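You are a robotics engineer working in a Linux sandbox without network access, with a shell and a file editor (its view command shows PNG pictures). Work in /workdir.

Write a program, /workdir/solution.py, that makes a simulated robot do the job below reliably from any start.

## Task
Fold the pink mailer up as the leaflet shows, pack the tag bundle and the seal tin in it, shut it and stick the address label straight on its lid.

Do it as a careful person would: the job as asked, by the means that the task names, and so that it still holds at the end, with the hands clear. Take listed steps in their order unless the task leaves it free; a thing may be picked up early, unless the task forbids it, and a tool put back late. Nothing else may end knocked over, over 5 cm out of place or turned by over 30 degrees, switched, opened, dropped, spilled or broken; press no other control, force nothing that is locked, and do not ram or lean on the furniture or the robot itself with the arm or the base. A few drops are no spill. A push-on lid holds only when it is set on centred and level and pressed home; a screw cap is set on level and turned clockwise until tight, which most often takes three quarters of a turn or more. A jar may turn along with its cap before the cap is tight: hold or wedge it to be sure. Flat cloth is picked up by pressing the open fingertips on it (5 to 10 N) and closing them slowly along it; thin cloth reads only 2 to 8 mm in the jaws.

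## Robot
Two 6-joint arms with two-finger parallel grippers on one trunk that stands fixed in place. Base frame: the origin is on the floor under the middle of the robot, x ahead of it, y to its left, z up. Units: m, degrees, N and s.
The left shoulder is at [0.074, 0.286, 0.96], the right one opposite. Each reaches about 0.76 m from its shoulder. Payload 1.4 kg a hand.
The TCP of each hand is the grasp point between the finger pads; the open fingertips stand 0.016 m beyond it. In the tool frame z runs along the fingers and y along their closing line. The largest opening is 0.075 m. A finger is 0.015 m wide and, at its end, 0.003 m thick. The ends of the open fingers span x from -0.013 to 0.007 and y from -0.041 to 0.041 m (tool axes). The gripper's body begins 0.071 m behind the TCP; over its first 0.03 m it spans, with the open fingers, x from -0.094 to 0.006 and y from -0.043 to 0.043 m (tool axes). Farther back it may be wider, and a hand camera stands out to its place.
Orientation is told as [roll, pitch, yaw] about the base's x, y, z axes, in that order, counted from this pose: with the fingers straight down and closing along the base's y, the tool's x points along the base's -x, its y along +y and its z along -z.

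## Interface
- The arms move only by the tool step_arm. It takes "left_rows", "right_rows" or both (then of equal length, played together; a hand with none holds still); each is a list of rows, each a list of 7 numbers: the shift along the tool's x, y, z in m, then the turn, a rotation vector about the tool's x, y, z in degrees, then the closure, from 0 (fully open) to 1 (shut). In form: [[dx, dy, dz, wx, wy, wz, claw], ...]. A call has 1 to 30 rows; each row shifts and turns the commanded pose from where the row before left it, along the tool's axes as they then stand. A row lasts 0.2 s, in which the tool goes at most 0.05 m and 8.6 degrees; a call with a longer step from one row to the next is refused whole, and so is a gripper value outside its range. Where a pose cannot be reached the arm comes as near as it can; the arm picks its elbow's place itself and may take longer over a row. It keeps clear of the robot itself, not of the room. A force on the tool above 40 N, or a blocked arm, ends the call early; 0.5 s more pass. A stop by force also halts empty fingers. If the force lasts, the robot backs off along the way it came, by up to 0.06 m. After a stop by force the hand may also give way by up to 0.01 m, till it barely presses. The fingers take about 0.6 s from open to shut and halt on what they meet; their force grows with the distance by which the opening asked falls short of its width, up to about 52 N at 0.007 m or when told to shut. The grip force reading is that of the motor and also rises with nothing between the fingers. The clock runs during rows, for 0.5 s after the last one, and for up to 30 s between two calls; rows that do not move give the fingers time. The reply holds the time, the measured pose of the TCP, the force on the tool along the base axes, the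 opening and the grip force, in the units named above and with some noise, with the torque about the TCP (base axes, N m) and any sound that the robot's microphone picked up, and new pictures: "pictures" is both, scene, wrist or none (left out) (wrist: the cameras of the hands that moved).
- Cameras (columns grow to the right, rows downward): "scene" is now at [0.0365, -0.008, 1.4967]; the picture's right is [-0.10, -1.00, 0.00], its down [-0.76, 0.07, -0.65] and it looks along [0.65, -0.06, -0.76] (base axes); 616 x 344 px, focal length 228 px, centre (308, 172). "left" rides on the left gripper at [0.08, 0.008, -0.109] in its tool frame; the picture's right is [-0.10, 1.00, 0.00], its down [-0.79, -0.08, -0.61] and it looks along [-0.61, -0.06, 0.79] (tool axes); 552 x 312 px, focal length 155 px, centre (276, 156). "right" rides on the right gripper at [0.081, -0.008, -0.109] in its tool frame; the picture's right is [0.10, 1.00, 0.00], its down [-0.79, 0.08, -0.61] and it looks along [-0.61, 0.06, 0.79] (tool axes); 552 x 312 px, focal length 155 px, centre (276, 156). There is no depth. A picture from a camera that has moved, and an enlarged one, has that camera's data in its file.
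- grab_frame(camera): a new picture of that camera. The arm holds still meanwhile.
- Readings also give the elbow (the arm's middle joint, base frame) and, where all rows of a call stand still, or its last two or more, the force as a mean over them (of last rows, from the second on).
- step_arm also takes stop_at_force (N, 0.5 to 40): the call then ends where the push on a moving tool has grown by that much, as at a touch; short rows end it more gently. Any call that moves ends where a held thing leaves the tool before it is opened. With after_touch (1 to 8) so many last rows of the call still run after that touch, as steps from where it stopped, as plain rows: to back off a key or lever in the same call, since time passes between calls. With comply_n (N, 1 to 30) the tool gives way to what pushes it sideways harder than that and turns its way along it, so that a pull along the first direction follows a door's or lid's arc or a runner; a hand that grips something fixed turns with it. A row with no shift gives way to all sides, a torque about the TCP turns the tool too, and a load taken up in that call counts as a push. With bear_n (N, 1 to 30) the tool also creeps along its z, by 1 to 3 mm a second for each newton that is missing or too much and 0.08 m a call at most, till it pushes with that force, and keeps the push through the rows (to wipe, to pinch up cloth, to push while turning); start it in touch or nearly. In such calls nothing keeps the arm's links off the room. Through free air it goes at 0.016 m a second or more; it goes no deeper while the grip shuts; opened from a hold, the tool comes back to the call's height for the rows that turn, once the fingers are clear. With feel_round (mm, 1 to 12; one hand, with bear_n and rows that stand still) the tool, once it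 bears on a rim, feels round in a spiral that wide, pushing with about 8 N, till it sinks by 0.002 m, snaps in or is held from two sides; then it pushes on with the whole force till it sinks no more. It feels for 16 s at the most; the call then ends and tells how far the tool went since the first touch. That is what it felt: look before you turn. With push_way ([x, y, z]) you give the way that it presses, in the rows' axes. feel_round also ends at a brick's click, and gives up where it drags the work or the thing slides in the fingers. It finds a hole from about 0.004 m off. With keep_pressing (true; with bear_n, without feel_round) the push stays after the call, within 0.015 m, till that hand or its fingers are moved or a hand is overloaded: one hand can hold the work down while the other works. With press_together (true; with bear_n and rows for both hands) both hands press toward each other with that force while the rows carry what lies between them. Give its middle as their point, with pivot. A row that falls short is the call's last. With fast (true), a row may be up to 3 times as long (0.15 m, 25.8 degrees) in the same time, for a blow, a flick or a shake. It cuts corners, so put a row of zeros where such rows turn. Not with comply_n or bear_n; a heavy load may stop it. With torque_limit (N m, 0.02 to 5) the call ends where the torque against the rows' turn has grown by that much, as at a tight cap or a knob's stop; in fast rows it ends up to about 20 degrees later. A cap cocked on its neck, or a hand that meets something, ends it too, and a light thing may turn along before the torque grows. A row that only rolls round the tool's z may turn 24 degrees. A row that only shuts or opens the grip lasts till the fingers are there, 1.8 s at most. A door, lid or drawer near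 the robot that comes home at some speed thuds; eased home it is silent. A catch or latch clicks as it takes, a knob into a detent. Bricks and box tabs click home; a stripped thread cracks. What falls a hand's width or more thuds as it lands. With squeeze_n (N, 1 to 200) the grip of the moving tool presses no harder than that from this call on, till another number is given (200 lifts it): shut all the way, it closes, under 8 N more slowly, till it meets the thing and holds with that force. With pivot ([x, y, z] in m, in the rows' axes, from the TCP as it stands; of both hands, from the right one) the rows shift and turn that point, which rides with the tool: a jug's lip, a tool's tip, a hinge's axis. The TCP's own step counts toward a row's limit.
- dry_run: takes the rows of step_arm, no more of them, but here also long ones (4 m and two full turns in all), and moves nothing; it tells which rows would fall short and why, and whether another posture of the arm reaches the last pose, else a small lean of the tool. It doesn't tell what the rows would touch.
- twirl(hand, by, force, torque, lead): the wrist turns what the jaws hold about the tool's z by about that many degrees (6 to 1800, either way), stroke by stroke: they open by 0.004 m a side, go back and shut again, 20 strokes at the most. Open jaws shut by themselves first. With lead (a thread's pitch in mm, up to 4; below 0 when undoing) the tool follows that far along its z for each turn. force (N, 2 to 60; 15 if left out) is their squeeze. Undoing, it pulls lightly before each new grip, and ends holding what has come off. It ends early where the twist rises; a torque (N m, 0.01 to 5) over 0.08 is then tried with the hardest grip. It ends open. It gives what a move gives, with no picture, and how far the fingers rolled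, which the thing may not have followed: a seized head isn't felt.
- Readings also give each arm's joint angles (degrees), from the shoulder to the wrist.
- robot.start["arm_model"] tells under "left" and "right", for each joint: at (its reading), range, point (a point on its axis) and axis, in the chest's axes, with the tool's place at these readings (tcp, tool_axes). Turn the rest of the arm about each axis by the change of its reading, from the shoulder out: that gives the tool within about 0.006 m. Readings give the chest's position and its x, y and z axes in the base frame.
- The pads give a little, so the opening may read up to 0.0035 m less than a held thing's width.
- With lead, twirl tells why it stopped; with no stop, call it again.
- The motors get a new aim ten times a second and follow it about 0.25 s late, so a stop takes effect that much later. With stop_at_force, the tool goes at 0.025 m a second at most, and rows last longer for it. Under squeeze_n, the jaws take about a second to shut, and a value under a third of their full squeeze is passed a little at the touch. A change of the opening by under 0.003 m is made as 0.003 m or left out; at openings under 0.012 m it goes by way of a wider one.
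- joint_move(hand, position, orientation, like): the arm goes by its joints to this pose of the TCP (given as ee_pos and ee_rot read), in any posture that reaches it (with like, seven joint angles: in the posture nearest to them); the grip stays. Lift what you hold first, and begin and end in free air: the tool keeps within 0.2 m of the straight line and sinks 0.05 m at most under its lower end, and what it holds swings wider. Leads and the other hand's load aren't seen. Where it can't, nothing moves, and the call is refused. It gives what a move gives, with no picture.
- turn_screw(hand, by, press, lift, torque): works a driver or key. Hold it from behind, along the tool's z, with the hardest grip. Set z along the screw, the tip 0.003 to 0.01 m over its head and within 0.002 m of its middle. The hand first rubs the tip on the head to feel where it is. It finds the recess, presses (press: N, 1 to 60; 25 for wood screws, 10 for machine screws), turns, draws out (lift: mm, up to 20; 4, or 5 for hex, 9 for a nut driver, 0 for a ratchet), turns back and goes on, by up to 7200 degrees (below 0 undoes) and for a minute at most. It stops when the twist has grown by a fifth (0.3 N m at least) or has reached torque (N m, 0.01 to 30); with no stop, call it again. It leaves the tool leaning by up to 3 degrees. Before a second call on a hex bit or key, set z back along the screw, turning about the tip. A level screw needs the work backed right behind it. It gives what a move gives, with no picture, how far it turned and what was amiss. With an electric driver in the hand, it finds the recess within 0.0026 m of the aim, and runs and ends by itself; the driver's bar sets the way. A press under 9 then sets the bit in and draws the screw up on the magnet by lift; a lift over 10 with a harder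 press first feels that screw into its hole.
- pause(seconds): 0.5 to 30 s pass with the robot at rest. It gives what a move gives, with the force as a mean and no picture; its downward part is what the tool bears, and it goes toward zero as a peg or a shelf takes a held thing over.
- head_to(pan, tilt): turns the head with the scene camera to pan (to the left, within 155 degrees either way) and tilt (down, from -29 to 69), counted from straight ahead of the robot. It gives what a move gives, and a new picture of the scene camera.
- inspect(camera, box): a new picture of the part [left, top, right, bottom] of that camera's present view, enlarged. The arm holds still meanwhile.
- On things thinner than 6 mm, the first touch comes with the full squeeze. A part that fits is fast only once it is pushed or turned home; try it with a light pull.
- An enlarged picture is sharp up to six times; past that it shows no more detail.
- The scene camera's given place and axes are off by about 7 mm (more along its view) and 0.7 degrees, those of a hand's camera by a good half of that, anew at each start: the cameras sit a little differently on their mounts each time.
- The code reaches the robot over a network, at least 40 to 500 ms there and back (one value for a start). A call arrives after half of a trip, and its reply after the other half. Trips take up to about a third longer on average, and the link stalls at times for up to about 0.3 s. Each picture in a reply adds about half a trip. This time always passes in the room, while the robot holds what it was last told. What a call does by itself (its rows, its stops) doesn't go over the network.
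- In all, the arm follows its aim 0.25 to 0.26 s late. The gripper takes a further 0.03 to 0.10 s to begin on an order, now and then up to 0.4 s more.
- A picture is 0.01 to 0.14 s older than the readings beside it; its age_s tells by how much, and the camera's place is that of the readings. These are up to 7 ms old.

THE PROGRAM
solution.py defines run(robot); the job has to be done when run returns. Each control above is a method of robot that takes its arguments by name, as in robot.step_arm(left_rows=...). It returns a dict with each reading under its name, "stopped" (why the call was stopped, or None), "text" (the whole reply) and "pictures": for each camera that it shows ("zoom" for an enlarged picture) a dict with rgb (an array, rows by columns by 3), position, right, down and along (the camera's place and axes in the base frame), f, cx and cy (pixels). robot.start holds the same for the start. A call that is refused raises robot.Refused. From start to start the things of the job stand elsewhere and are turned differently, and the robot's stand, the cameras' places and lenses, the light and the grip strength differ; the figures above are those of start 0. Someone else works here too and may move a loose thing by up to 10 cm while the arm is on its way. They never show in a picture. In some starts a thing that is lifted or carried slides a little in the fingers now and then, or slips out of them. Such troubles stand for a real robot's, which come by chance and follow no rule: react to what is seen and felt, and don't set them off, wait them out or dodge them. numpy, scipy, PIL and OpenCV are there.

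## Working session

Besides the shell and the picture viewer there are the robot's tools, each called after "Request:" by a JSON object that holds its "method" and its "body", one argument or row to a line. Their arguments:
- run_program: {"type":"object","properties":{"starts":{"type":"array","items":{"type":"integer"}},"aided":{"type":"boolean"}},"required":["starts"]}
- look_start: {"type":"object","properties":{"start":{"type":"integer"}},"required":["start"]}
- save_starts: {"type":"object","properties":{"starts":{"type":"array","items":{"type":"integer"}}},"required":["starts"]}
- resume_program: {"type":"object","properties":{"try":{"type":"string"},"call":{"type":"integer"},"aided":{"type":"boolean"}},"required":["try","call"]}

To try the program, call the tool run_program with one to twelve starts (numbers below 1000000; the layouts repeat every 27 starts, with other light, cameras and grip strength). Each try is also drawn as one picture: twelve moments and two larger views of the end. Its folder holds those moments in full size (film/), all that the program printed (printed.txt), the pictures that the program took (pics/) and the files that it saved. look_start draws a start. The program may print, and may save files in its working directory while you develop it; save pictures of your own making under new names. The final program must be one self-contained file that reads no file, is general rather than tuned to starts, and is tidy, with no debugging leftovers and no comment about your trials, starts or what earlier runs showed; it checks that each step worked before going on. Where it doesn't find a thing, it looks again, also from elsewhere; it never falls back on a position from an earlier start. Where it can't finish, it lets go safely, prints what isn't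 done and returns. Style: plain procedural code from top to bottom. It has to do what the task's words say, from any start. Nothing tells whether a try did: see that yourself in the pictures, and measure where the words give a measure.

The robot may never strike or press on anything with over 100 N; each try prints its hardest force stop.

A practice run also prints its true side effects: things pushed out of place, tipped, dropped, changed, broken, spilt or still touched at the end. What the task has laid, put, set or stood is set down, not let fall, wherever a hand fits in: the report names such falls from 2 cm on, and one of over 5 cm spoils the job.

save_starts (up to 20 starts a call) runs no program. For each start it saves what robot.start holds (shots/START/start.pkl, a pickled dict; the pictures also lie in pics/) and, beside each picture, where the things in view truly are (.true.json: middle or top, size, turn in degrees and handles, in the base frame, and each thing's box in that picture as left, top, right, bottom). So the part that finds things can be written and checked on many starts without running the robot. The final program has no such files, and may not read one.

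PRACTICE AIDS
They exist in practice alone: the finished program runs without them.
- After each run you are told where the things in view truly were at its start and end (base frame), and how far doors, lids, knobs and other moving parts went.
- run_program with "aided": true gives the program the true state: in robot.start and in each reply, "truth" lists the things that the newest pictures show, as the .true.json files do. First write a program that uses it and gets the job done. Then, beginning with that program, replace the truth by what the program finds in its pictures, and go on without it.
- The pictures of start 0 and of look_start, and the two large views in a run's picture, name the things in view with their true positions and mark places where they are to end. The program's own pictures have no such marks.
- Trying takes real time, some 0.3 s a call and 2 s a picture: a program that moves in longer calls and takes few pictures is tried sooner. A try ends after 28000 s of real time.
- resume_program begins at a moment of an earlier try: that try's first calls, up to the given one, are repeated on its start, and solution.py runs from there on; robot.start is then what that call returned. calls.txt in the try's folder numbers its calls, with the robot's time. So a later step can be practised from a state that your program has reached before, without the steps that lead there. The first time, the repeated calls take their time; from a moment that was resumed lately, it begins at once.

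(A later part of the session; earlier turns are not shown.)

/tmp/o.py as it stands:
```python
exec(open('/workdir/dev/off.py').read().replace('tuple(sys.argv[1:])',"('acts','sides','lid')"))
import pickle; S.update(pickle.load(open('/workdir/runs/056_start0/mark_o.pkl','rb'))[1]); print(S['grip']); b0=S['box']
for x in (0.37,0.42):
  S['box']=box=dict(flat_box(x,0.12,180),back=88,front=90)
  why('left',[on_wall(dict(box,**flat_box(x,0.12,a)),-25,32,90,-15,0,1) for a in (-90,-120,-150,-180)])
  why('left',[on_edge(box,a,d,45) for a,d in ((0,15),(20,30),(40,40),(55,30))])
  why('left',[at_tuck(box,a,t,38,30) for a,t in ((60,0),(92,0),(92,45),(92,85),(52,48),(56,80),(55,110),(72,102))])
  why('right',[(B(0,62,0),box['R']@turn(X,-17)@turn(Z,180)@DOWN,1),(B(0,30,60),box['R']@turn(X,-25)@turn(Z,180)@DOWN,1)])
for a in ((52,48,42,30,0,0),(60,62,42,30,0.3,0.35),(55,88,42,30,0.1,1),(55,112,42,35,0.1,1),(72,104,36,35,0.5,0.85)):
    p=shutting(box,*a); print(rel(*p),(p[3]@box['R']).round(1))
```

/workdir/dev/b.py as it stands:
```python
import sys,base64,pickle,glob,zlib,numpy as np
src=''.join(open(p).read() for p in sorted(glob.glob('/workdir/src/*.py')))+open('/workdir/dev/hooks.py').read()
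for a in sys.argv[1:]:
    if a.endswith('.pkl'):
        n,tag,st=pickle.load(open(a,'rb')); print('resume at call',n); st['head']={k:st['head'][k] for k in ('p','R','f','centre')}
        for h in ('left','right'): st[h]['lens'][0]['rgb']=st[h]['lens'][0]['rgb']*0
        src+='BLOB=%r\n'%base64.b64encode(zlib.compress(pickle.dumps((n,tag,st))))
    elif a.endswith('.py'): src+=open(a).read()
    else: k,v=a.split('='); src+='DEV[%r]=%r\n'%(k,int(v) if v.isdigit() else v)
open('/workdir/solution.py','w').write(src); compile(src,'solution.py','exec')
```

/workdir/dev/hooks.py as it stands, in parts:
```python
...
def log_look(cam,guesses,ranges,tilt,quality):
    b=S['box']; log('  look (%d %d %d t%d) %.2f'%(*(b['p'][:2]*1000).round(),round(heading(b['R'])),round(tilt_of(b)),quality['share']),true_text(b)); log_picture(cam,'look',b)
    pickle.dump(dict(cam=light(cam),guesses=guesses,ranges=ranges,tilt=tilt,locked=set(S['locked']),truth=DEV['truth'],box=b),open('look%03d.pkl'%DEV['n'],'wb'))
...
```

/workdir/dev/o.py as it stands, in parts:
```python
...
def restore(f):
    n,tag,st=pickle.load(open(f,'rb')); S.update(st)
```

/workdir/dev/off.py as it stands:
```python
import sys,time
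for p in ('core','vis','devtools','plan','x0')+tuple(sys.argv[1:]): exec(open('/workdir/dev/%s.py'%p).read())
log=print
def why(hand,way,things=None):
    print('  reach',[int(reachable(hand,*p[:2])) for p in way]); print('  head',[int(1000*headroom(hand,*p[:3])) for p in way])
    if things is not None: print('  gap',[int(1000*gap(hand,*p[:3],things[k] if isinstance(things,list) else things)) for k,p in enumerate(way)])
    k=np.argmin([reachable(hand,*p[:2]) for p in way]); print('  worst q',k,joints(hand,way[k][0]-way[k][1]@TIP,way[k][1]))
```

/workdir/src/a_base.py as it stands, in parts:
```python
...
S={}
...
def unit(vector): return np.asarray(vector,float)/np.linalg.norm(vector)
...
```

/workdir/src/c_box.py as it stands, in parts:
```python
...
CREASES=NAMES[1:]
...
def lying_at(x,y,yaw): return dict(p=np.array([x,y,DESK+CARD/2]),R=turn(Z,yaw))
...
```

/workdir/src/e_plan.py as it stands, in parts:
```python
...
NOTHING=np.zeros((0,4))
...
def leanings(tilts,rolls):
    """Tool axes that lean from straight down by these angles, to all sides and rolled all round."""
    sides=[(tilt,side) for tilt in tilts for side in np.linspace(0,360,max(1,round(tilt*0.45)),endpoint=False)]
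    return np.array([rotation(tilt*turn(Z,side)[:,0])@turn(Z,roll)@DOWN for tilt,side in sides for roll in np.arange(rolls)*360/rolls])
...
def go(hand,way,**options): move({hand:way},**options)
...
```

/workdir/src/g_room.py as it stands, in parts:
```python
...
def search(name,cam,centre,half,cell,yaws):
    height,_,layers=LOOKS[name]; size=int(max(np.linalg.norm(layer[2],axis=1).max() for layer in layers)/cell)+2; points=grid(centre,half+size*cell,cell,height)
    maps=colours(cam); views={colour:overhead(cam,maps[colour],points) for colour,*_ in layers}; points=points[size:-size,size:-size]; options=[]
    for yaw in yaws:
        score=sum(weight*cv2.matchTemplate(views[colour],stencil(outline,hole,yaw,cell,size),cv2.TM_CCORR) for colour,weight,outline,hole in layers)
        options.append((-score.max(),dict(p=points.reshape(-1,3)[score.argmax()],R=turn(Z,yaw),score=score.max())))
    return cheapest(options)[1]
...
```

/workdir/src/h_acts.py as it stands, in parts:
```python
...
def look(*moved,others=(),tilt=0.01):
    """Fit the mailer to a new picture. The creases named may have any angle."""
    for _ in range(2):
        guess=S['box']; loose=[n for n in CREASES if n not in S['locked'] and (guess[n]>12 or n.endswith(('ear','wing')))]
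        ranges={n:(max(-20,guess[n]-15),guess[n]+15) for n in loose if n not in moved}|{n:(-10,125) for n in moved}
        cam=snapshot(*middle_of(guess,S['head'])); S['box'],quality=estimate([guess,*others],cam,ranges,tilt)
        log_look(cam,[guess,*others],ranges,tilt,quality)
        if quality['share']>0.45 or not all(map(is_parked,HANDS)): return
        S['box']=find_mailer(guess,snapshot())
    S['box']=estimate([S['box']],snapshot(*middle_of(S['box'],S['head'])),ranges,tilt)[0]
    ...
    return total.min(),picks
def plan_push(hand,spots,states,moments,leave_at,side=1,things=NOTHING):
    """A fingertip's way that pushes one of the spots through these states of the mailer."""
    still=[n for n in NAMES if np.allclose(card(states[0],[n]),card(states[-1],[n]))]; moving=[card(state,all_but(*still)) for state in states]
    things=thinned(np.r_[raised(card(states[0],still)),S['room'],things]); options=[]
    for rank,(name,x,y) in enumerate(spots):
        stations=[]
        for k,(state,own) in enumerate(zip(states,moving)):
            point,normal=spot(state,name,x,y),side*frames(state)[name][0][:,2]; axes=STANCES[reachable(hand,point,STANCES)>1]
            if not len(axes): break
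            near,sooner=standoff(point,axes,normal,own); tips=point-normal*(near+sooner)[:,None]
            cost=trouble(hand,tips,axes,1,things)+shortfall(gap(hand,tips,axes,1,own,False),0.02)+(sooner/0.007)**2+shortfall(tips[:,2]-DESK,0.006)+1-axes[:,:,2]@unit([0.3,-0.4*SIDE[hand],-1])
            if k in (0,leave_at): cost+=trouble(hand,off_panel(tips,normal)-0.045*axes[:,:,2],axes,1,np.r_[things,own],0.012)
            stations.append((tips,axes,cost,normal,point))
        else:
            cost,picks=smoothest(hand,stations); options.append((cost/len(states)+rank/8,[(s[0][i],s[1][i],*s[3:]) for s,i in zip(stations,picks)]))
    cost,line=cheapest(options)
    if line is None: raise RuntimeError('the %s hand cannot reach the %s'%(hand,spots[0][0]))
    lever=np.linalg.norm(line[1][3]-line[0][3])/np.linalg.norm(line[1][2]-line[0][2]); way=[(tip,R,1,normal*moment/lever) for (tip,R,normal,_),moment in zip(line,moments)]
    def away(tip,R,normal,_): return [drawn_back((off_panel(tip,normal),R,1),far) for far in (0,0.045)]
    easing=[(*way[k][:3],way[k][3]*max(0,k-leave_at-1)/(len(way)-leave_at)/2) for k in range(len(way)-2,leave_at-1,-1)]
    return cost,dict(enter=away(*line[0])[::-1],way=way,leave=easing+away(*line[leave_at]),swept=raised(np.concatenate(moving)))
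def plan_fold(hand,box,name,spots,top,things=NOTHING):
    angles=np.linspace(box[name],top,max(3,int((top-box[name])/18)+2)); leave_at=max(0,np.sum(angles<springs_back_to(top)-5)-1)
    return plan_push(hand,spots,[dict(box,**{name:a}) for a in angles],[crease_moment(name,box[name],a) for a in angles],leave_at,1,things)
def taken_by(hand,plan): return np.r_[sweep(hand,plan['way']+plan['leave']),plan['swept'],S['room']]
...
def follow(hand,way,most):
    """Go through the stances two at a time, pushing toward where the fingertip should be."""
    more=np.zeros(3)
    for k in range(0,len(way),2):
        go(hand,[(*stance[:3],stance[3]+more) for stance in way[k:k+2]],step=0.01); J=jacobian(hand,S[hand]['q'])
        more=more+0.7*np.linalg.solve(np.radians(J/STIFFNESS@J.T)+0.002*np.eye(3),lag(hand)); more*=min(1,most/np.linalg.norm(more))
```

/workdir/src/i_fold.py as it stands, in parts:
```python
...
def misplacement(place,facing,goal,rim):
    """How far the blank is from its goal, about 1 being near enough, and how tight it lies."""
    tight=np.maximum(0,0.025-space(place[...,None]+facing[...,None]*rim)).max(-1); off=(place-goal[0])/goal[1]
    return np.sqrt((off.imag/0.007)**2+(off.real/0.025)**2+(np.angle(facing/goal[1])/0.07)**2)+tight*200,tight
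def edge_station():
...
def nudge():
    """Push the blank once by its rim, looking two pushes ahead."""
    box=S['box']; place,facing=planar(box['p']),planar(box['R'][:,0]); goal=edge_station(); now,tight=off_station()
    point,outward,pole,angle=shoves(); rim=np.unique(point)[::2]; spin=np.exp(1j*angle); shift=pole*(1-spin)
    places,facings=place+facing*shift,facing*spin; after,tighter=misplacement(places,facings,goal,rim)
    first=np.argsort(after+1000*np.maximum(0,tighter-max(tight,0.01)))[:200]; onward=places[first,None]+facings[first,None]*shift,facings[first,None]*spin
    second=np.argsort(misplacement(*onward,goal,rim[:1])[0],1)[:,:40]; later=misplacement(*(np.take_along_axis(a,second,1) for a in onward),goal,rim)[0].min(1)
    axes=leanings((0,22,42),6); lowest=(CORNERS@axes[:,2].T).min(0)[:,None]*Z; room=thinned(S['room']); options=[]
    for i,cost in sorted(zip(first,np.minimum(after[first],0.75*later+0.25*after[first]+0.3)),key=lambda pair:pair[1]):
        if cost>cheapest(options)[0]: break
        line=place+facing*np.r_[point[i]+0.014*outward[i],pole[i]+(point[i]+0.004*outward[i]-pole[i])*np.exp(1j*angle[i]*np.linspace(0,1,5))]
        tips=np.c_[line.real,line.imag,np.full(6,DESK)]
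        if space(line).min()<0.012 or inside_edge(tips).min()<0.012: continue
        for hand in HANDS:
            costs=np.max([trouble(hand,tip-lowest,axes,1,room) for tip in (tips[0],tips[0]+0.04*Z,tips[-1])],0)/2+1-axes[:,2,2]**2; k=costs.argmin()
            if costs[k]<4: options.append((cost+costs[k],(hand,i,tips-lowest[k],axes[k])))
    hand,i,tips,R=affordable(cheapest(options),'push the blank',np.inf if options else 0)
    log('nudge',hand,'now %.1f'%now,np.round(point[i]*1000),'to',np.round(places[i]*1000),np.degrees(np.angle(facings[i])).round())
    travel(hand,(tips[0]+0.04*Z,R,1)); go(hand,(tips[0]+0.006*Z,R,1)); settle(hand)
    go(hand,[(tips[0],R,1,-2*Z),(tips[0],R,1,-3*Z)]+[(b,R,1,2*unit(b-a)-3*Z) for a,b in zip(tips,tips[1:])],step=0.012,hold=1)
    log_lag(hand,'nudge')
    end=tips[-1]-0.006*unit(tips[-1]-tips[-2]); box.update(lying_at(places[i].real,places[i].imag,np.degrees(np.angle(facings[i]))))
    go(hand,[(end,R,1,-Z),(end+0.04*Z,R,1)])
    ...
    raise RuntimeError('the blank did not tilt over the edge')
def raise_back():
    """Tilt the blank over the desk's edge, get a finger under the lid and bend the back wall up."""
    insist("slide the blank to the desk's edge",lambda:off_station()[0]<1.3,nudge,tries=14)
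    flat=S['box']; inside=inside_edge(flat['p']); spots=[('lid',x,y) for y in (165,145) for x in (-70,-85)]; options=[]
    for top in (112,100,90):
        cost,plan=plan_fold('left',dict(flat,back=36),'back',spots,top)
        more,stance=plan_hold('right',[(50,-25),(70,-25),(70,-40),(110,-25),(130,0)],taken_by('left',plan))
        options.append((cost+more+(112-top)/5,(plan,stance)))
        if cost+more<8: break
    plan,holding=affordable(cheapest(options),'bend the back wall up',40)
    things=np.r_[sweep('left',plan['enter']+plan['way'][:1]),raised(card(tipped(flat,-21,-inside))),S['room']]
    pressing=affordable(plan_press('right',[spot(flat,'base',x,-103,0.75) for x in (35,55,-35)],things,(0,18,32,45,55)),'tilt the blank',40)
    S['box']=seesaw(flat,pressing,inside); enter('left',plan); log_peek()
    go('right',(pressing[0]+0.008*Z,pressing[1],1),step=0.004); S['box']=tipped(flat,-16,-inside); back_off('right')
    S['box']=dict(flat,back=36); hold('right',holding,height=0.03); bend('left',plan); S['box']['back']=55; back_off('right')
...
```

View /tmp/m.png

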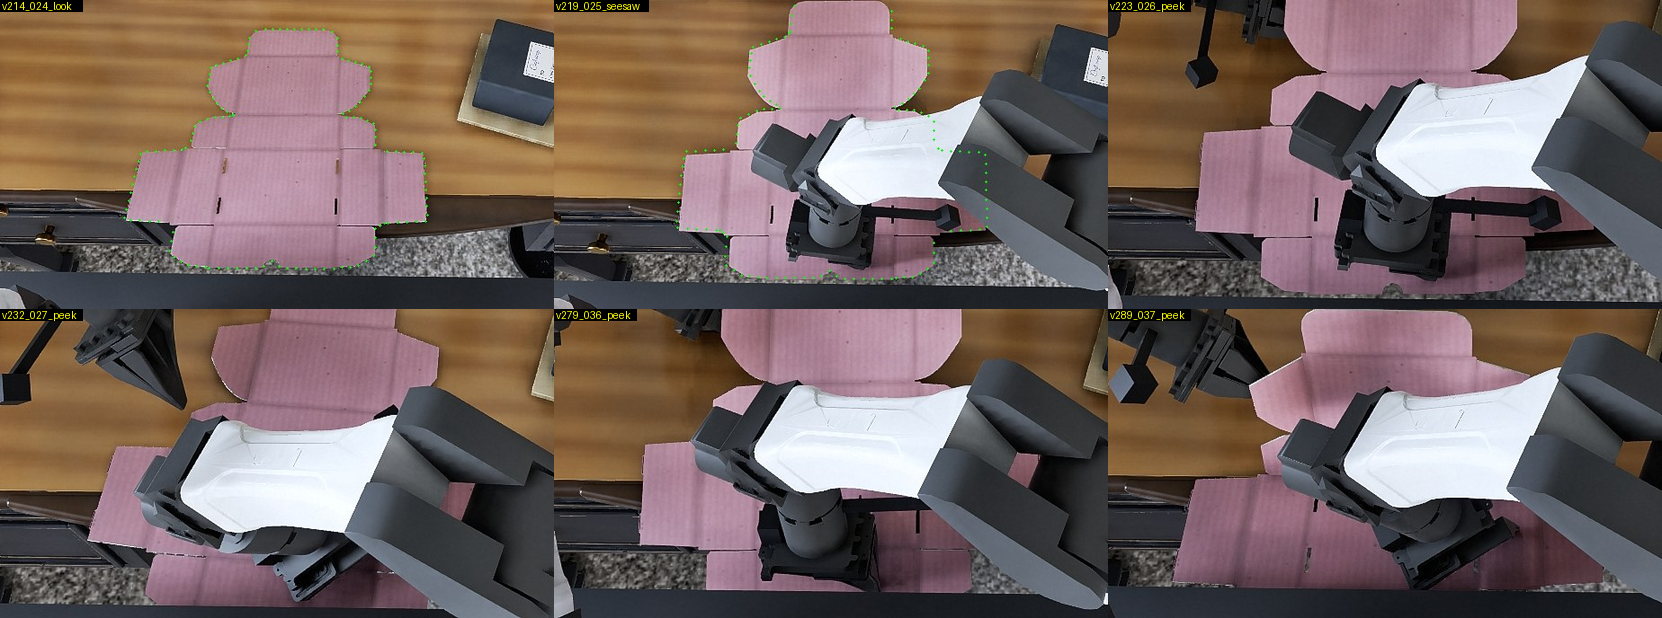

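View /workdir/start0/pics/000_scene.png

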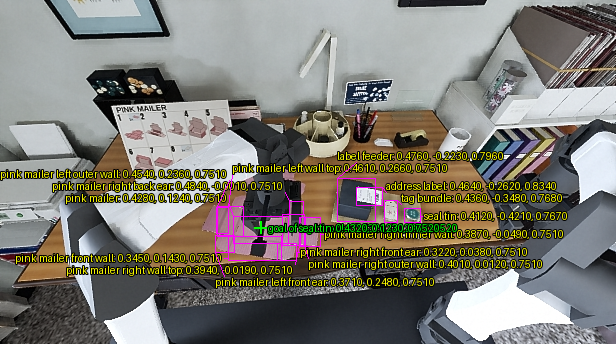

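```bash
cd /workdir; cat dev/e26.py; echo ------; cat dev/lid.py; echo -----; cat dev/e42.py dev/e43.py dev/e44.py
```

```text
def plan_seesaw(inside):
    flat=dict(S['box']); up=tipped(flat,-21,-inside)
    c,plan=plan_fold('left','back',[('lid',x,y) for y in (165,145) for x in (-85,-70)],112,dict(flat,back=36))
    c2,o=plan_hold('right',[(x,-103) for x in (35,-35)],np.r_[sweep('left',plan['enter']+plan['way'][:1]),raised(card(up)),S['room']])
    c3,o3=plan_hold('right',[(50,-25),(70,-25),(70,-40)],taken('left',plan))
    log(c,plan['more'],rel(*plan['way'][0][:2]),'press',c2,rel(*o),'hold',c3,rel(*o3))
    return flat,up,plan,o,o3
def between(a,b,share):
    return dict(a,p=a['p']+share*(b['p']-a['p']),R=a['R']@rv(share*rvec(a['R'].T@b['R'])))
def plan_shove(home):
    box=S['box']; states=[between(box,home,s) for s in np.linspace(0,1,4)]; options=[]; y=56+4/np.tan(np.radians(box['back']))-1
    for hand in HANDS:
        for lean in (0,15):
            R=turn(X,lean)@turn(Z,90)@DOWN
            def at(s,y,z): return spot(s,'base',0,y-6,z),s['R']@R,0
            way=[at(box,y-12,50),at(box,y-12,4)]+[at(s,y,4) for s in states]+[at(states[-1],y-10,4),at(states[-1],y-15,50)]
            options.append((strain(hand,way)+lean/50,(hand,way)))
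    c,(hand,way)=best(options,lambda o,limit:crowding(o[0],o[1],S['room'])); log('shove',hand,c); return hand,way,states[-1]
def plan_tip():
    flat=dict(S['box']); top=flat['back']-8; states=[tipped(flat,t,back=top if t else flat['back']) for t in np.linspace(0,top,5)]
    c,plan=plan_push('left',[('lid',x,y) for y in (190,160) for x in (-40,0)],states,states[-1],[0,0.03,0.03,0.03,0.3],-1)
    log('tip',c,plan['more'],rel(*plan['way'][0][:2])); return plan,states[-1]
def plan_handle():
    now=dict(S['box']); t0=now['back']; flat=level(now)
    states=[tipped(flat,t,front=f) for t,f in ((t0,15),(t0,80-t0),(t0*0.66,85-t0*0.66),(t0*0.33,90-t0*0.33),(0,90))]
    c,way=plan_pinch('right','front',[(x,-88,az) for az in (0,20,35) for x in (40,55)],states,around('left')[:0]); log('pinch',c,rel(*way[1][:2])); return c,way,states
def run(robot):
    robot=Counted(robot); restore(robot,BLOB); box=S['box']
    flat,up,plan,(tip,R),o3=plan_seesaw(box['p'][0]-0.243)
    travel('right',tip+0.03*Z,R,1); move(right=(tip+0.006*Z,R,1)); settle('right',tries=2)
    move(step=0.003,hold=2,right=(tip-0.011*Z,R,1,-1.5*Z))
    box.update(up); enter('left',plan); zoom_at(B(0,30,40),110,'under')
    move(step=0.004,right=(tip+0.02*Z,R,1)); box.update(tipped(flat,-16,-0.07)); zoom_at(B(0,30,40),110,'rest')
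    travel('right',o3[0]+0.04*Z,o3[1],1); box.update(flat,back=36); hold('right',*o3); bend('left',plan); box['back']=60; back_off('right'); park(); look('free')
    hand,way,state=plan_shove(flat_box(0.39,0.13,-80)); travel(hand,*way[0]); move(step=0.012,**{hand:way[1:]}); box.update(state); park(); look('shoved'); mark('b')
    plan,state=plan_tip(); enter('left',plan); move(step=0.015,left=plan['way']); box.update(state); look('tipped'); c,way,states=plan_handle(); assert c<10
    travel('right',*way[0]); move(right=way[1]); move(hold=2,right=way[2]); peek('right','pinch',200); move(right=way[3]); back_off('left',0.06); park('left')
    move(step=0.012,hold=15,right=way[4:7]); peek('right','down',200); move(hold=2,right=way[7]); move(right=way[8]); box.update(states[-1],front=50); park(); look('home'); mark('c')
------
def wing(hand,top=150,go=True):
    box=S['box']; s=-SIDE[hand]; name='wing'+'LR'[s>0]
    c,plan=plan_fold(hand,name,[(name,s*x,y) for x,y in ((116,165),(112,155))],top,things=around(hand)); told(name,c,plan)
    if go: enter(hand,plan); bend(hand,plan); box[name]=set_by(top); park(hand)
def at_tuck(box,lid,tuck,r,lean,push=(0,0),roll=180):
    state=dict(box,lid=lid,tuck=tuck); R=box['R']@turn(X,lean)@turn(Z,roll)@DOWN; n=frames(state)['tuck'][0][:,2]
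    return spot(state,'tuck',0,223.4+r)-n*((n@R@TIPS.T).max()+CARD/2),R,1,box['R']@[0,*push]
def on_edge(box,lid,d,lean,roll=180):
    R=box['R']@turn(X,lean)@turn(Z,roll)@DOWN; under=-np.sign(R[2,1])
    return spot(dict(box,lid=lid,tuck=0),'tuck',0,277.3)+R@[0.002,-under*(0.003+0.3*d/1000),d/1000],R,1
def shutting(box,lid,tuck,r,lean,lid_share,tuck_share):
    a,t=np.radians([lid+90-box['back'] if 0 else lid,tuck]); normal=0.147*tuck_share/r*1000; along=(normal*(r/1000+0.11*np.cos(t))-0.156*lid_share)/(0.11*np.sin(t))
    return at_tuck(box,lid,tuck,r,lean,normal*np.array([-np.cos(a+t),-np.sin(a+t)])+along*np.array([np.sin(a+t),-np.cos(a+t)]))
def end_push(box,lid,tuck,d,lean,lid_share,tuck_share):
    R=box['R']@turn(X,lean)@turn(Z,180)@DOWN; under=np.sign(R[:,1]@box['R'][:,1]) if lid+tuck>80 else -np.sign(R[2,1])
    return spot(dict(box,lid=lid,tuck=tuck),'tuck',0,277.3)+R@[0.002,-under*(0.003+0.3*d/1000),d/1000],R,1,shutting(box,lid,tuck,54,0,lid_share,tuck_share)[3]
def astride(box,lid,lower,push=(0,0),r=78):
    a=np.radians(lid); upper=np.array([56-r*np.sin(a)+np.cos(a),58.5+r*np.cos(a)+np.sin(a)]); span=upper-lower
    return spot(box,'base',0,*(upper+lower)/2),box['R']@turn(X,np.degrees(np.arctan2(span[1],span[0])))@turn(Z,180)@DOWN,float(np.clip(1-np.linalg.norm(span)/75,0,1)),box['R']@[0,*push]
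def tuck_point(lid,tuck,r):
    a,t=np.radians([lid,lid+tuck]); return np.array([56-109.6*np.sin(a)-r*np.sin(t)+np.cos(t),58.5+109.6*np.cos(a)+r*np.cos(t)+np.sin(t)])
-----
def run(robot):
    robot=Counted(robot); restore(robot,BLOB); box=S['box']; box.update(wingR=92)
    def turned(*yaws):
        for a in yaws: wall_to('left',90,0,dict(box,R=turn(Z,a),p=np.array([0.385,0.13,0.757])))
        box.update(flat_box(0.385,0.13,a)); wall_to('left',90,3); ungrip('left')
    turned(-95,-125); first=on_wall(box,0,32,90,0,180,0.4); grip('left',[(first[0]+0.05*Z,*first[1:]),first],(0,0,180)); turned(-130,-155,-180); seen('p')
    way=[on_edge(box,a,d,45) for a,d in ((0,15),(10,25),(20,32),(40,40),(55,35))]; tip,R,_=way[0]
    travel('left',tip+0.02*Z,R,1); settle('left',tries=1)
    move(step=0.008,left=way[:3]); zoom_at(B(0,0,90),120,'lid20')
    move(step=0.01,left=way[3:]+[at_tuck(box,65,0,32,35)]); zoom_at(B(0,0,90),120,'lid65')
    move(step=0.008,hold=2,left=[at_tuck(box,a,0,34,30,(0,-1)) for a in (78,92)]); look('lid90',120); mark('q')
    R=box['R']@turn(X,-25)@turn(Z,180)@DOWN; hold('right',B(0,15,60),R,1,12)
    move(step=0.008,hold=2,left=[at_tuck(box,92,t,36,30,4*np.array([-np.cos(np.radians(92+t)),-np.sin(np.radians(92+t))])) for t in (5,25,45,65,88)]); lean_in('left'); robot.pause(seconds=5); look('tuck',120)
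    move(left=[at_tuck(box,92,t,36,30) for t in (65,45,25)]); back_off('left',0.09); back_off('right'); seen('r')
def run(robot):
    robot=Counted(robot); restore(robot,BLOB); box=S['box']; box['back']=90
    R=box['R']@turn(X,-17)@turn(Z,180)@DOWN; hold('right',B(0,61,1),R,1,10)
    way=[end_push(box,*a) for a in ((55,31,15,-25,0,0),(60,50,15,-20,0.2,0.7),(58,75,15,-10,0.1,1),(52,105,15,10,0,1),(45,135,15,28,-0.2,1))]
    tip,R=way[0][:2]; travel('left',tip-0.015*BV(0,1,0)+0.01*Z,R,1); move(left=(tip-0.004*BV(0,1,0),R,1)); settle('left',tries=1)
    for k,w in enumerate(way[1:]):
        move(step=0.008,hold=1,left=w); zoom_at(B(0,0,70),100,'e%d'%k); show('left')
    robot.pause(seconds=5); move(left=[end_push(box,55,t,15,15,0,0) for t in (100,65)]); back_off('left'); look('rest',100); mark('s')
    a,t=box['lid'],box['tuck']; way=[shutting(box,*p) for p in ((a,t-10,36,30,0,0),(a,t,36,30,0,0),(54,112,36,35,0.1,0.7),(66,106,34,35,0.3,0.55),(74,103,32,35,0.5,0.5))]
    move(left=way[0]); settle('left',tries=1)
    for k,w in enumerate(way[2:]):
        move(step=0.006,hold=1,left=w); zoom_at(B(0,0,70),100,'f%d'%k); show('left')
    move(left=(S['left']['goal'][0]-0.02*BV(0,1,0),None,1)); back_off('left',0.06); look('in',100); mark('t')
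    R=box['R']@turn(X,10)@turn(Z,180)@DOWN; way=[(spot(dict(box,lid=a),'lid',0,205,-1),R,1,-F*Z) for a,F in ((box['lid']-10,0),(80,3),(90,4),(90,10))]
    travel('left',*way[0][:3]); move(step=0.008,hold=3,left=way[1:]); zoom_at(B(0,0,70),100,'shut'); back_off('left'); back_off('right'); seen('u'); robot.pause(seconds=30); look('later')
def run(robot):
    robot=Counted(robot); restore(robot,BLOB); box=S['box']; box['back']=90
    way=[astride(box,48,tuck_point(55,68,30)),astride(box,56,tuck_point(56,115,32),(2,-0.5)),astride(box,64,tuck_point(64,113,32),(2,-1)),astride(box,72,tuck_point(72,107,28),(1.5,-1)),astride(box,74,np.array([-68,63]),(0,-1)),astride(box,82,np.array([-70,48]),(0,-2)),astride(box,90,np.array([-70,38]),(0,-4)),astride(box,90,np.array([-70,38]),(0,-10))]
    log([(rel(*w),round(w[2],2)) for w in way]); tip,R,c,_=way[0]
    travel('left',tip-0.04*R[:,2],R,c); move(left=way[0]); settle('left',tries=1)
    for k,w in enumerate(way[1:]):
        move(step=0.006,hold=1,left=w); zoom_at(B(0,0,70),100,'f%d'%k); show('left')
    back_off('left',0.06); look('off',100); back_off('right',0.07); look('off2',100); seen('u'); robot.pause(seconds=30); look('later')
```

```bash
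cd /workdir; grep -l "press" runs/*/log.txt | head -20; for f in $(grep -l "'under'\| under" runs/*/log.txt | tail -3); do echo $f; head -14 $f | cut -c1-220; done; grep -n "def rel" -A6 dev/*.py | head -20; grep -n "STANCES *=\|def leanings\|def stances" -A2 dev/plan.py dev/acts.py | head
```

```text
runs/012_start0/log.txt
runs/039_start0/log.txt
runs/040_start0/log.txt
runs/041_start0/log.txt
runs/064_start0/log.txt
runs/039_start0/log.txt
[4]    T start 428 124 751 -103 t0 | 
[4] nudge left now 8.2 -> 1.7 (-25+277j) expect (335+133j) -96.0
[11]    T nudged 338 155 751 -101 t0 | 
[11] nudge left now 3.1 -> 0.5 (-129+100j) expect (309+136j) -93.0
[18]    T nudged 316 137 751 -93 t0 | 
[18] placed 0.6
[18] MARK a 18
[18] 2.1561128909069 [28, 17, 8, 5, 0, 0, 8] -95,206,25 lean -0.5,-0.0 x 0.5,-0.8,0.2 press 0.0 34,-102,0 lean 0.0,0.0 x 0.1,-1.0,0.0 hold 0.04894348370484636 49,-30,2 lean -0.1,-0.3 x 1.0,0.0,0.1
[23]  right tip [  40.4 -101.5   -1.4] err [5.4 1.5 0.8] F [ 0.3 -0.1  3.3] gap 0.0 q [ 63.  53. -12.  52.   2.  62.]
[24]    T see 316 137 755 -93 t2 | front -4 back -1
[25]  right tip [  39.8 -101.6   -5.9] err [4.8 1.4 0.4] F [ 0.4 -0.5  3.5] gap 0.0 q [ 63.  53. -12.  51.   3.  62.]
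[26]    T see 314 136 768 -94 t13 | front -4 back -1
[27]  right tip [  39.2 -100.9   -8.6] err [4.2 2.1 1.6] F [-0.1 -1.3  2. ] gap 0.0 q [ 63.  53. -12.  51.   3.  62.]
[28]    T see 312 135 777 -95 t20 | front -4 back -1
runs/041_start0/log.txt
[18] 3.55526008890669 [38, 27, 13, 1, 0, 24] -85,170,28 lean -0.9,-0.0 x 0.1,-1.0,0.0 press 0.0 34,-102,0 lean 0.0,0.0 x 0.1,-1.0,0.0 hold 0.15195190384357393 49,-24,3 lean -0.2,-0.5 x 1.0,-0.0,0.2
[18]   !! headroom right -0.003962991827685513
[27]    T under 309 138 779 -92 t22 | front -4 back -1
[29]    T rest 310 139 774 -91 t15 | front -1 wingL 1 fearR 2
[36]   lean in 1.5 + 0.0 N
[38]    T top 317 131 751 -95 t0 | front 1 back 108 lid 6 wingL 22 fearR 1 outerR 1
[43]    T free 316 131 751 -95 t0 | front 1 lid 1 wingL 17
[43] shove left 0.0
[47]    T shoved 367 128 794 -87 t51 | front 1 back 51 wingL 16
[47] MARK b 47
[47] tip 69.96283942779456 [0, 0, 0, 0, 0, 0] -39,119,82 lean -0.0,-0.9 x -0.1,-0.4,-0.9
[50]   !! headroom left 0.0035650140869905034
[50]   !! headroom left -0.010458635764969637
[52]    T tipped 367 128 794 -87 t51 | back 51 wingL 16
runs/046_start0/log.txt
[155] grip 2.236322995023554 (-25, np.int64(-45), 0)
[163]    T lifted 383 231 773 -88 t23 | front 66 back 70 fearL 90 bearL 80 fearR 89 bearR 83 outerR 1
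[166]    T under 383 233 773 -88 t22 | front 67 back 70 fearL 90 bearL 80 fearR 89 bearR 83 outerR 1
[169]    T down 378 241 751 -88 t0 | front 89 back 70 fearL 90 bearL 80 fearR 89 bearR 83 outerR 8 topR 6 innerR 6
[169] MARK iR 169
[170]     f (184,-29,21 l8,-4 x-3,-9) 1.00 lag [ 5. -2. -7.] ff [-0.4 -0.   1.6] gap 0.0
[171]     f (177,-22,41 l8,-4 x-3,-9) 1.00 lag [ 4.  0. -2.] ff [-0.2 -0.1  1.2] gap 0.0
[172]     f (165,-12,62 l8,-4 x-3,-9) 1.00 lag [ 2.  1. -1.] ff [-0.  -0.1  1. ] gap 0.0
[173]     f (150,-5,77 l8,-4 x-3,-9) 1.00 lag [ 1. -0.  1.] ff [-0.   0.   0.6] gap 0.0
[174]     f (142,-4,75 l8,-4 x-3,-9) 0.53 lag [ 2. -0. -4.] ff [ 0.1 -0.1  0.6] gap 0.0352
[175]     f (130,-4,71 l8,-4 x-3,-9) 0.13 lag [0. 0. 0.] ff [ 0.  -0.1 -0.1] gap 0.0651
[176]     f (107,-5,74 l8,-4 x-3,-9) 0.13 lag [1. 1. 1.] ff [ 0.  -0.1 -0.4] gap 0.0651
[177]    T up 378 241 751 -88 t0 | front 89 back 70 fearL 90 bearL 80 fearR 89 bearR 87 outerR 85 topR 7 innerR 6
[178]     f (92,-4,71 l8,-4 x-3,-9) 0.10 lag [ 7.  5. -4.] ff [-4.   0.  -1.4] gap 0.0681
dev/acts.py:70:def rel(p,R,*_): return '(%d,%d,%d l%d,%d x%d,%d)'%(*((p-S['box']['p'])@S['box']['R']*1000),*(-R[:,2]@S['box']['R']*10)[:2].round(),*(R[:,0]@S['box']['R']*10)[:2].round())
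dev/acts.py-71-def lying(name): return name=='base' or abs(S['box'].get(name,0))<6 and lying(PANELS[name]['parent'])
dev/acts.py-72-def cplx(P): return P[...,0]+1j*P[...,1]
dev/acts.py-73-def space(z): return sample(S['free'],np.stack([(z.imag+0.7)/0.005,z.real/0.005],-1))
dev/acts.py-74-def shoves():
dev/acts.py-75-    flat=[n for n in NAMES if lying(n)]; k,P,_,O=SAMPLES; P,O=cplx(P),cplx(O); solid=cplx(np.concatenate([POINTS[n] for n in flat]))
dev/acts.py-76-    edge=np.isin(k,[NAMES.index(n) for n in flat])&(np.abs((P+0.016*O)[:,None]-solid).min(1)>0.0148); P,O=P[edge][1::3],O[edge][1::3]
--
dev/acts_old.py:27:def rel(p,R): return '%d,%d,%d lean %.1f,%.1f x %.1f,%.1f,%.1f'%(*((p-S['box']['p'])@S['box']['R']*1000),*(-R[:,2]@S['box']['R'])[:2],*(R[:,0]@S['box']['R']))
dev/acts_old.py-28-def lying(name): return name=='base' or abs(S['box'].get(name,0))<6 and lying(PANELS[name]['parent'])
dev/acts_old.py-29-def cplx(P): return P[...,0]+1j*P[...,1]
dev/acts_old.py-30-def space(z): return sample(S['free'],np.stack([(z.imag+0.7)/0.005,z.real/0.005],-1))
dev/acts_old.py-31-def shoves():
dev/acts_old.py-32-    flat=[n for n in NAMES if lying(n)]; k,P,_,O=SAMPLES; P,O=cplx(P),cplx(O); solid=cplx(np.concatenate([POINTS[n] for n in flat]))
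dev/acts_old.py-33-    edge=np.isin(k,[NAMES.index(n) for n in flat])&(np.abs((P+0.016*O)[:,None]-solid).min(1)>0.0148); P,O=P[edge][1::3],O[edge][1::3]
--
dev/acts_old2.py:34:def rel(p,R,*_): return '(%d,%d,%d l%d,%d x%d,%d)'%(*((p-S['box']['p'])@S['box']['R']*1000),*(-R[:,2]@S['box']['R']*10)[:2].round(),*(R[:,0]@S['box']['R']*10)[:2].round())
dev/acts_old2.py-35-def lying(name): return name=='base' or abs(S['box'].get(name,0))<6 and lying(PANELS[name]['parent'])
dev/acts_old2.py-36-def cplx(P): return P[...,0]+1j*P[...,1]
dev/acts_old2.py-37-def space(z): return sample(S['free'],np.stack([(z.imag+0.7)/0.005,z.real/0.005],-1))
dev/plan.py:43:def leanings(tilts,rolls=16):
dev/plan.py-44-    return np.array([rv(t*turn(Z,a)[:,0])@turn(Z,r)@DOWN for t in tilts for a in np.linspace(0,360,max(1,round(t*0.45)),endpoint=False) for r in np.arange(rolls)*360/rolls])
dev/plan.py-45-def short(value,want): return np.maximum(0,1-value/want)**2*10
--
dev/acts.py:119:STANCES=leanings((0,13,26,39,52,65),18)
dev/acts.py-120-def smoothest(hand,tips,Rs,costs):
dev/acts.py-121-    qs=[joints(hand,tip-R@TIP,R)[0] for tip,R in zip(tips,Rs)]; total=costs[0]; links=[]
```

```bash
cd /workdir; cat > /tmp/ed.py <<'EOF'
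def sub(f,a,b):
    p='/workdir/src/'+f; s=open(p).read(); assert s.count(a)==1,(f,a[:50],s.count(a)); open(p,'w').write(s.replace(a,b))
def redef(f,name,text):
    import re
    p='/workdir/src/'+f; s=open(p).read(); m=re.search(r'^def %s\(.*?(?=^\S|\Z)'%name,s,re.S|re.M); assert m,name
    open(p,'w').write(s[:m.start()]+text.lstrip('\n')+s[m.end():])
EOF
cp /tmp/ed.py dev/ed.py
python3 - <<'EOF'
exec(open('/workdir/dev/ed.py').read())
sub('i_fold.py',"(off.imag/0.007)","(off.imag/0.008)")
sub('i_fold.py',"""    go(hand,[(tips[0],R,1,-2*Z),(tips[0],R,1,-3*Z)]+[(b,R,1,2*unit(b-a)-3*Z) for a,b in zip(tips,tips[1:])],step=0.012,hold=1)
""","""    way=[(b,R,1,1.5*unit(b-a)-2*Z) for a,b in zip(tips,tips[1:])]; go(hand,[(tips[0],R,1,-Z),(tips[0],R,1,-2*Z)],step=0.012); follow(hand,way[:1]+way+way[-1:]*4,4)
""")
sub('h_acts.py',"def plan_push(hand,spots,states,moments,leave_at,side=1,things=NOTHING):","def plan_push(hand,spots,states,moments,leave_at,side=1,things=NOTHING,at_first=None):")
sub('h_acts.py',"            stations.append((tips,axes,cost,normal,point))","            if k==0 and at_first: cost+=at_first(axes)\n            stations.append((tips,axes,cost,normal,point))")
sub('h_acts.py',"def plan_fold(hand,box,name,spots,top,things=NOTHING):","def plan_fold(hand,box,name,spots,top,things=NOTHING,at_first=None):")
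sub('h_acts.py',"leave_at,1,things)","leave_at,1,things,at_first)")
sub('e_plan.py',"STANCES=leanings((0,13,26,39,52,65),18)","STANCES=leanings((0,13,26,39,52,65,75),18)")
sub('i_fold.py',"""        cost,plan=plan_fold('left',dict(flat,back=36),'back',spots,top)""","""        cost,plan=plan_fold('left',dict(flat,back=36),'back',spots,top,at_first=slippery)""")
sub('i_fold.py',"""def raise_back():""","""def slippery(axes):
    \"\"\"How readily the tilted blank would slide off a finger with these axes.\"\"\"
    ridges=np.array([unit((x,y,-1)) for x in (0,-0.98) for y in (-0.3,0.3)]); steepest=np.degrees(np.arcsin((ridges@axes[:,2].T).max(0)))
    return np.maximum(0,steepest-25)**2/10+300*np.maximum(0,-axes[:,:,2]@S['box']['R'][:,1])
def raise_back():""")
sub('h_acts.py',"""        log_look(cam""","""        S['box'].update({n:0 for n in CREASES if abs(S['box'][n])<8})
        log_look(cam""")
EOF
cat >> dev/o.py <<'EOF'
def rel(p,R,*_): return '(%d,%d,%d l%d,%d x%d,%d,%d)'%(*((p-S['box']['p'])@S['box']['R']*1000),*(-R[:,2]@S['box']['R']*10)[:2].round(),*(R[:,0]@S['box']['R']*10).round())
EOF
cat > /tmp/a.py <<'EOF'
exec(open('/workdir/dev/o.py').read()); restore('/workdir/runs/065_start0/mark_back.pkl'); S['room']=S['fixed']+[0.3,0,0,0]
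for edge in (0.177,0.243,0.28,0.33):
  for y in (0.13,0.19):
    S['box']=flat=dict(dict.fromkeys(CREASES,0),**lying_at(edge+0.068,y,-90)); t=time.time()
    for spots in ([('lid',x,y) for y in (165,145) for x in (-70,-85)],[('lid',-85,135),('lid',-95,190)]):
        c,plan=plan_fold('left',dict(flat,back=36),'back',spots,112,at_first=slippery)
        print(edge,y,'%.1f'%c,*[rel(*w) for w in plan['way']],'%.1f'%(time.time()-t))
EOF
python3 /tmp/a.py
```

```text
0.177 0.13 4.5 (-85,161,40 l-9,-2 x1,-10,-2) (-85,136,74 l-9,1 x2,-7,7) (-85,106,96 l-7,3 x1,-8,5) (-85,79,106 l-7,3 x1,-8,5) (-85,49,109 l-7,3 x1,-8,5) (-85,20,103 l-7,3 x1,-8,5) 3.0
0.177 0.13 3.0 (-95,178,59 l-9,-2 x2,-10,2) (-95,154,92 l-9,-2 x3,-8,5) (-95,121,117 l-8,1 x2,-9,4) (-94,84,131 l-8,1 x2,-9,4) (-95,47,133 l-8,1 x2,-9,4) (-94,12,126 l-8,1 x2,-9,4) 4.4
0.177 0.19 6.5 (-85,161,40 l-9,-2 x1,-10,-2) (-85,143,69 l-9,-1 x3,-8,5) (-85,113,93 l-8,1 x2,-9,4) (-85,80,106 l-8,1 x2,-9,4) (-85,50,109 l-8,1 x2,-9,4) (-85,21,103 l-8,1 x2,-9,4) 3.1
0.177 0.19 4.7 (-95,179,58 l-9,-3 x4,-9,3) (-95,158,89 l-6,0 x0,-10,0) (-95,119,118 l-4,2 x0,-10,2) (-95,82,131 l-4,2 x0,-10,2) (-95,46,133 l-4,2 x0,-10,2) (-94,11,126 l-4,2 x0,-10,2) 4.5
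0.243 0.13 4.7 (-85,161,40 l-9,-2 x1,-10,-2) (-85,143,69 l-9,-1 x3,-8,5) (-85,113,93 l-8,1 x2,-9,4) (-85,80,106 l-8,1 x2,-9,4) (-85,50,109 l-8,1 x2,-9,4) (-85,21,103 l-8,1 x2,-9,4) 2.6
0.243 0.13 3.2 (-95,178,59 l-9,-2 x2,-10,2) (-95,155,92 l-9,-1 x3,-8,5) (-95,121,117 l-8,1 x2,-9,4) (-94,84,131 l-8,1 x2,-9,4) (-95,47,133 l-8,1 x2,-9,4) (-94,12,126 l-8,1 x2,-9,4) 3.8
0.243 0.19 8.8 (-85,145,28 l-9,-3 x4,-9,0) (-85,133,52 l-9,-1 x2,-10,2) (-85,105,75 l-8,1 x2,-9,4) (-85,78,86 l-8,1 x2,-9,4) (-85,52,89 l-8,1 x2,-9,4) (-85,29,85 l-8,1 x2,-9,4) 2.7
0.243 0.19 5.2 (-95,179,58 l-9,-3 x4,-9,3) (-95,159,89 l-8,-1 x3,-10,2) (-95,123,116 l-6,0 x0,-10,0) (-95,85,131 l-6,0 x0,-10,0) (-95,47,133 l-6,0 x0,-10,0) (-94,12,126 l-6,0 x0,-10,0) 4.0
0.28 0.13 4.8 (-85,161,40 l-9,-2 x1,-10,-2) (-85,143,69 l-9,-1 x3,-8,5) (-85,113,93 l-8,1 x2,-9,4) (-85,80,106 l-8,1 x2,-9,4) (-85,50,109 l-8,1 x2,-9,4) (-85,21,103 l-8,1 x2,-9,4) 2.4
0.28 0.13 5.2 (-95,178,59 l-9,-2 x1,-10,-2) (-95,159,89 l-8,-1 x3,-10,2) (-95,123,116 l-6,0 x0,-10,0) (-94,85,131 l-6,0 x0,-10,0) (-95,47,133 l-6,0 x0,-10,0) (-94,12,126 l-6,0 x0,-10,0) 3.6
0.28 0.19 9.4 (-85,145,28 l-9,-3 x4,-9,0) (-85,139,47 l-9,-3 x4,-9,0) (-85,109,73 l-9,-1 x3,-8,5) (-85,83,85 l-9,-1 x2,-10,2) (-85,54,89 l-9,-1 x1,-10,-1) (-85,29,85 l-9,-1 x1,-10,-1) 2.2
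0.28 0.19 5.4 (-95,179,58 l-9,-3 x4,-9,3) (-95,158,89 l-9,-3 x4,-7,6) (-95,125,115 l-8,-1 x1,-10,-1) (-95,85,131 l-6,0 x0,-10,0) (-95,47,133 l-6,0 x0,-10,0) (-94,12,126 l-6,0 x0,-10,0) 3.4
0.33 0.13 9.4 (-85,145,28 l-9,-3 x4,-9,0) (-85,134,51 l-9,-2 x0,-9,-5) (-85,109,73 l-9,-1 x3,-8,5) (-85,83,85 l-9,-1 x2,-10,2) (-85,52,89 l-8,1 x2,-9,4) (-85,29,85 l-8,1 x2,-9,4) 2.3
0.33 0.13 5.9 (-95,179,58 l-9,-3 x4,-9,3) (-95,160,87 l-9,-3 x5,-6,6) (-95,125,116 l-9,-2 x3,-8,5) (-94,88,130 l-9,-1 x2,-10,2) (-95,48,134 l-9,-1 x1,-10,-1) (-94,12,126 l-9,-1 x1,-10,-1) 3.3
0.33 0.19 10.6 (-85,145,28 l-9,-3 x4,-9,0) (-85,139,47 l-9,-3 x4,-9,0) (-85,116,70 l-8,-1 x4,-8,4) (-85,85,85 l-6,0 x3,-9,2) (-85,53,89 l-6,0 x3,-9,2) (-85,29,85 l-6,0 x3,-9,2) 2.2
0.33 0.19 7.6 (-95,185,49 l-8,-5 x5,-9,-2) (-95,158,89 l-9,-3 x4,-7,6) (-95,131,113 l-9,-3 x4,-8,3) (-95,88,130 l-8,-1 x1,-10,-1) (-95,47,133 l-6,0 x0,-10,0) (-94,12,126 l-6,0 x0,-10,0) 3.3
```

```bash
cd /workdir; python3 - <<'EOF'
exec(open('/workdir/dev/ed.py').read())
sub('i_fold.py',"[('lid',x,y) for y in (165,145) for x in (-70,-85)]","[('lid',-83,y) for y in (180,160)]")
EOF
python3 dev/b.py stop=bright runs/065_start0/mark_back.pkl
```

```text
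resume at call 76
```

Request:
{"method": "resume_program", "body": {
  "try": "065_start0",
  "call": 76,
  "aided": true
}}

```text
start 0: the program ran to its end; ended at 333 s after 91 calls; force stops 0; side effects: swap box front is still touched; picture: runs/066_start0/film.png
truly, at the start (base frame, m): pink mailer middle [0.428, 0.124, 0.751], turned -103.0 degrees; tag bundle middle [0.436, -0.348, 0.768], turned -18.0 degrees; pink mailer inside top [0.432, 0.123, 0.752], turned -103.0 degrees; seal tin middle [0.412, -0.421, 0.767], turned -18.0 degrees; address label middle [0.464, -0.262, 0.834], turned -18.0 degrees; pink mailer right front ear middle [0.322, 0.038, 0.751], turned to -0.0 degrees (shut 90.0, open 0.0); pink mailer front wall middle [0.345, 0.143, 0.751], turned to 0.0 degrees (shut 90.0, open 0.0); pink mailer right outer wall middle [0.401, 0.012, 0.751], turned to -0.0 degrees (shut 90.0, open 0.0); pink mailer right wall top middle [0.394, -0.019, 0.751], turned to 0.0 degrees (shut 90.0, open 0.0); pink mailer right inner wall middle [0.387, -0.049, 0.751], turned to 0.0 degrees (shut 90.0, open 0.0); pink mailer right back ear middle [0.484, -0.001, 0.751], turned to 0.0 degrees (shut 90.0, open 0.0); pink mailer left front ear middle [0.371, 0.248, 0.751], turned to -0.0 degrees (shut 90.0, open 0.0); pink mailer back wall middle [0.511, 0.104, 0.751], turned to -0.0 degrees (shut 90.0, open 0.0); pink mailer left outer wall middle [0.454, 0.236, 0.751], turned to -0.0 degrees (shut 90.0, open 0.0); pink mailer left wall top middle [0.461, 0.266, 0.751], turned to 0.0 degrees (shut 90.0, open 0.0); label feeder middle [0.476, -0.223, 0.796], turned -18.0 degrees
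truly, at the end (base frame, m): pink mailer middle [0.273, 0.133, 0.766], turned -75.0 degrees; tag bundle middle [0.436, -0.348, 0.768], turned -18.0 degrees; pink mailer inside top [0.277, 0.134, 0.766], turned -75.0 degrees; seal tin middle [0.412, -0.421, 0.767], turned -18.0 degrees; address label middle [0.464, -0.262, 0.834], turned -18.0 degrees; pink mailer left inner wall middle [0.228, 0.304, 0.766], turned to 0.0 degrees (shut 90.0, open 0.0); pink mailer left wall top middle [0.236, 0.275, 0.766], turned to 0.0 degrees (shut 90.0, open 0.0); pink mailer left outer wall middle [0.244, 0.244, 0.766], turned to -0.1 degrees (shut 90.0, open 0.0); pink mailer left back ear middle [0.324, 0.259, 0.752], turned to 0.0 degrees (shut 90.0, open 0.0); pink mailer left lid wing middle [0.409, 0.272, 0.764], turned to -0.0 degrees (shut 90.0, open 0.0); pink mailer left front ear middle [0.167, 0.217, 0.787], turned to -1.5 degrees (shut 90.0, open 0.0); swap goods board middle [0.45, -0.305, 0.754], turned -18.0 degrees; label feeder middle [0.476, -0.223, 0.796], turned -18.0 degrees; pink mailer back wall middle [0.354, 0.155, 0.752], turned to 17.5 degrees (shut 90.0, open 0.0); pink mailer lid middle [0.433, 0.176, 0.764], turned to 9.3 degrees (shut 90.0, open 0.0); pink mailer front wall middle [0.194, 0.112, 0.788], turned to -1.0 degrees (shut 90.0, open 0.0)
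truly, parts that move: pink mailer right front ear turns from 90 (shut) to 0 (open) degrees: -0 at the start, -0 to 8.5 on the way, 1.3 at the end; pink mailer front wall turns from 90 (shut) to 0 (open) degrees: 0 at the start, -3.9 to 0 on the way, -1 at the end; pink mailer right outer wall turns from 90 (shut) to 0 (open) degrees: -0 at the start, -0.1 to 8.5 on the way, 0.3 at the end; pink mailer right wall top turns from 90 (shut) to 0 (open) degrees: 0 at the start, 0 to 0.3 on the way, 0.3 at the end; pink mailer right inner wall turns from 90 (shut) to 0 (open) degrees: 0 at the start, 0 to 0 on the way, 0 at the end; pink mailer right back ear turns from 90 (shut) to 0 (open) degrees: 0 at the start, 0 to 6.9 on the way, 1.3 at the end; pink mailer left front ear turns from 90 (shut) to 0 (open) degrees: -0 at the start, -1.6 to -0 on the way, -1.5 at the end; pink mailer back wall turns from 90 (shut) to 0 (open) degrees: -0 at the start, -0.9 to 53.3 on the way, 17.5 at the end
While trying to raise the front wall, the mailer did not stay tipped.
While trying to stand the back wall up, found no room to bend the back wall over.
While trying to stand the back wall up, found no room to bend the back wall over.
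While trying to stand the back wall up, found no room to bend the back wall over.
While trying to stand the back wall up, found no room to bend the back wall over.
```

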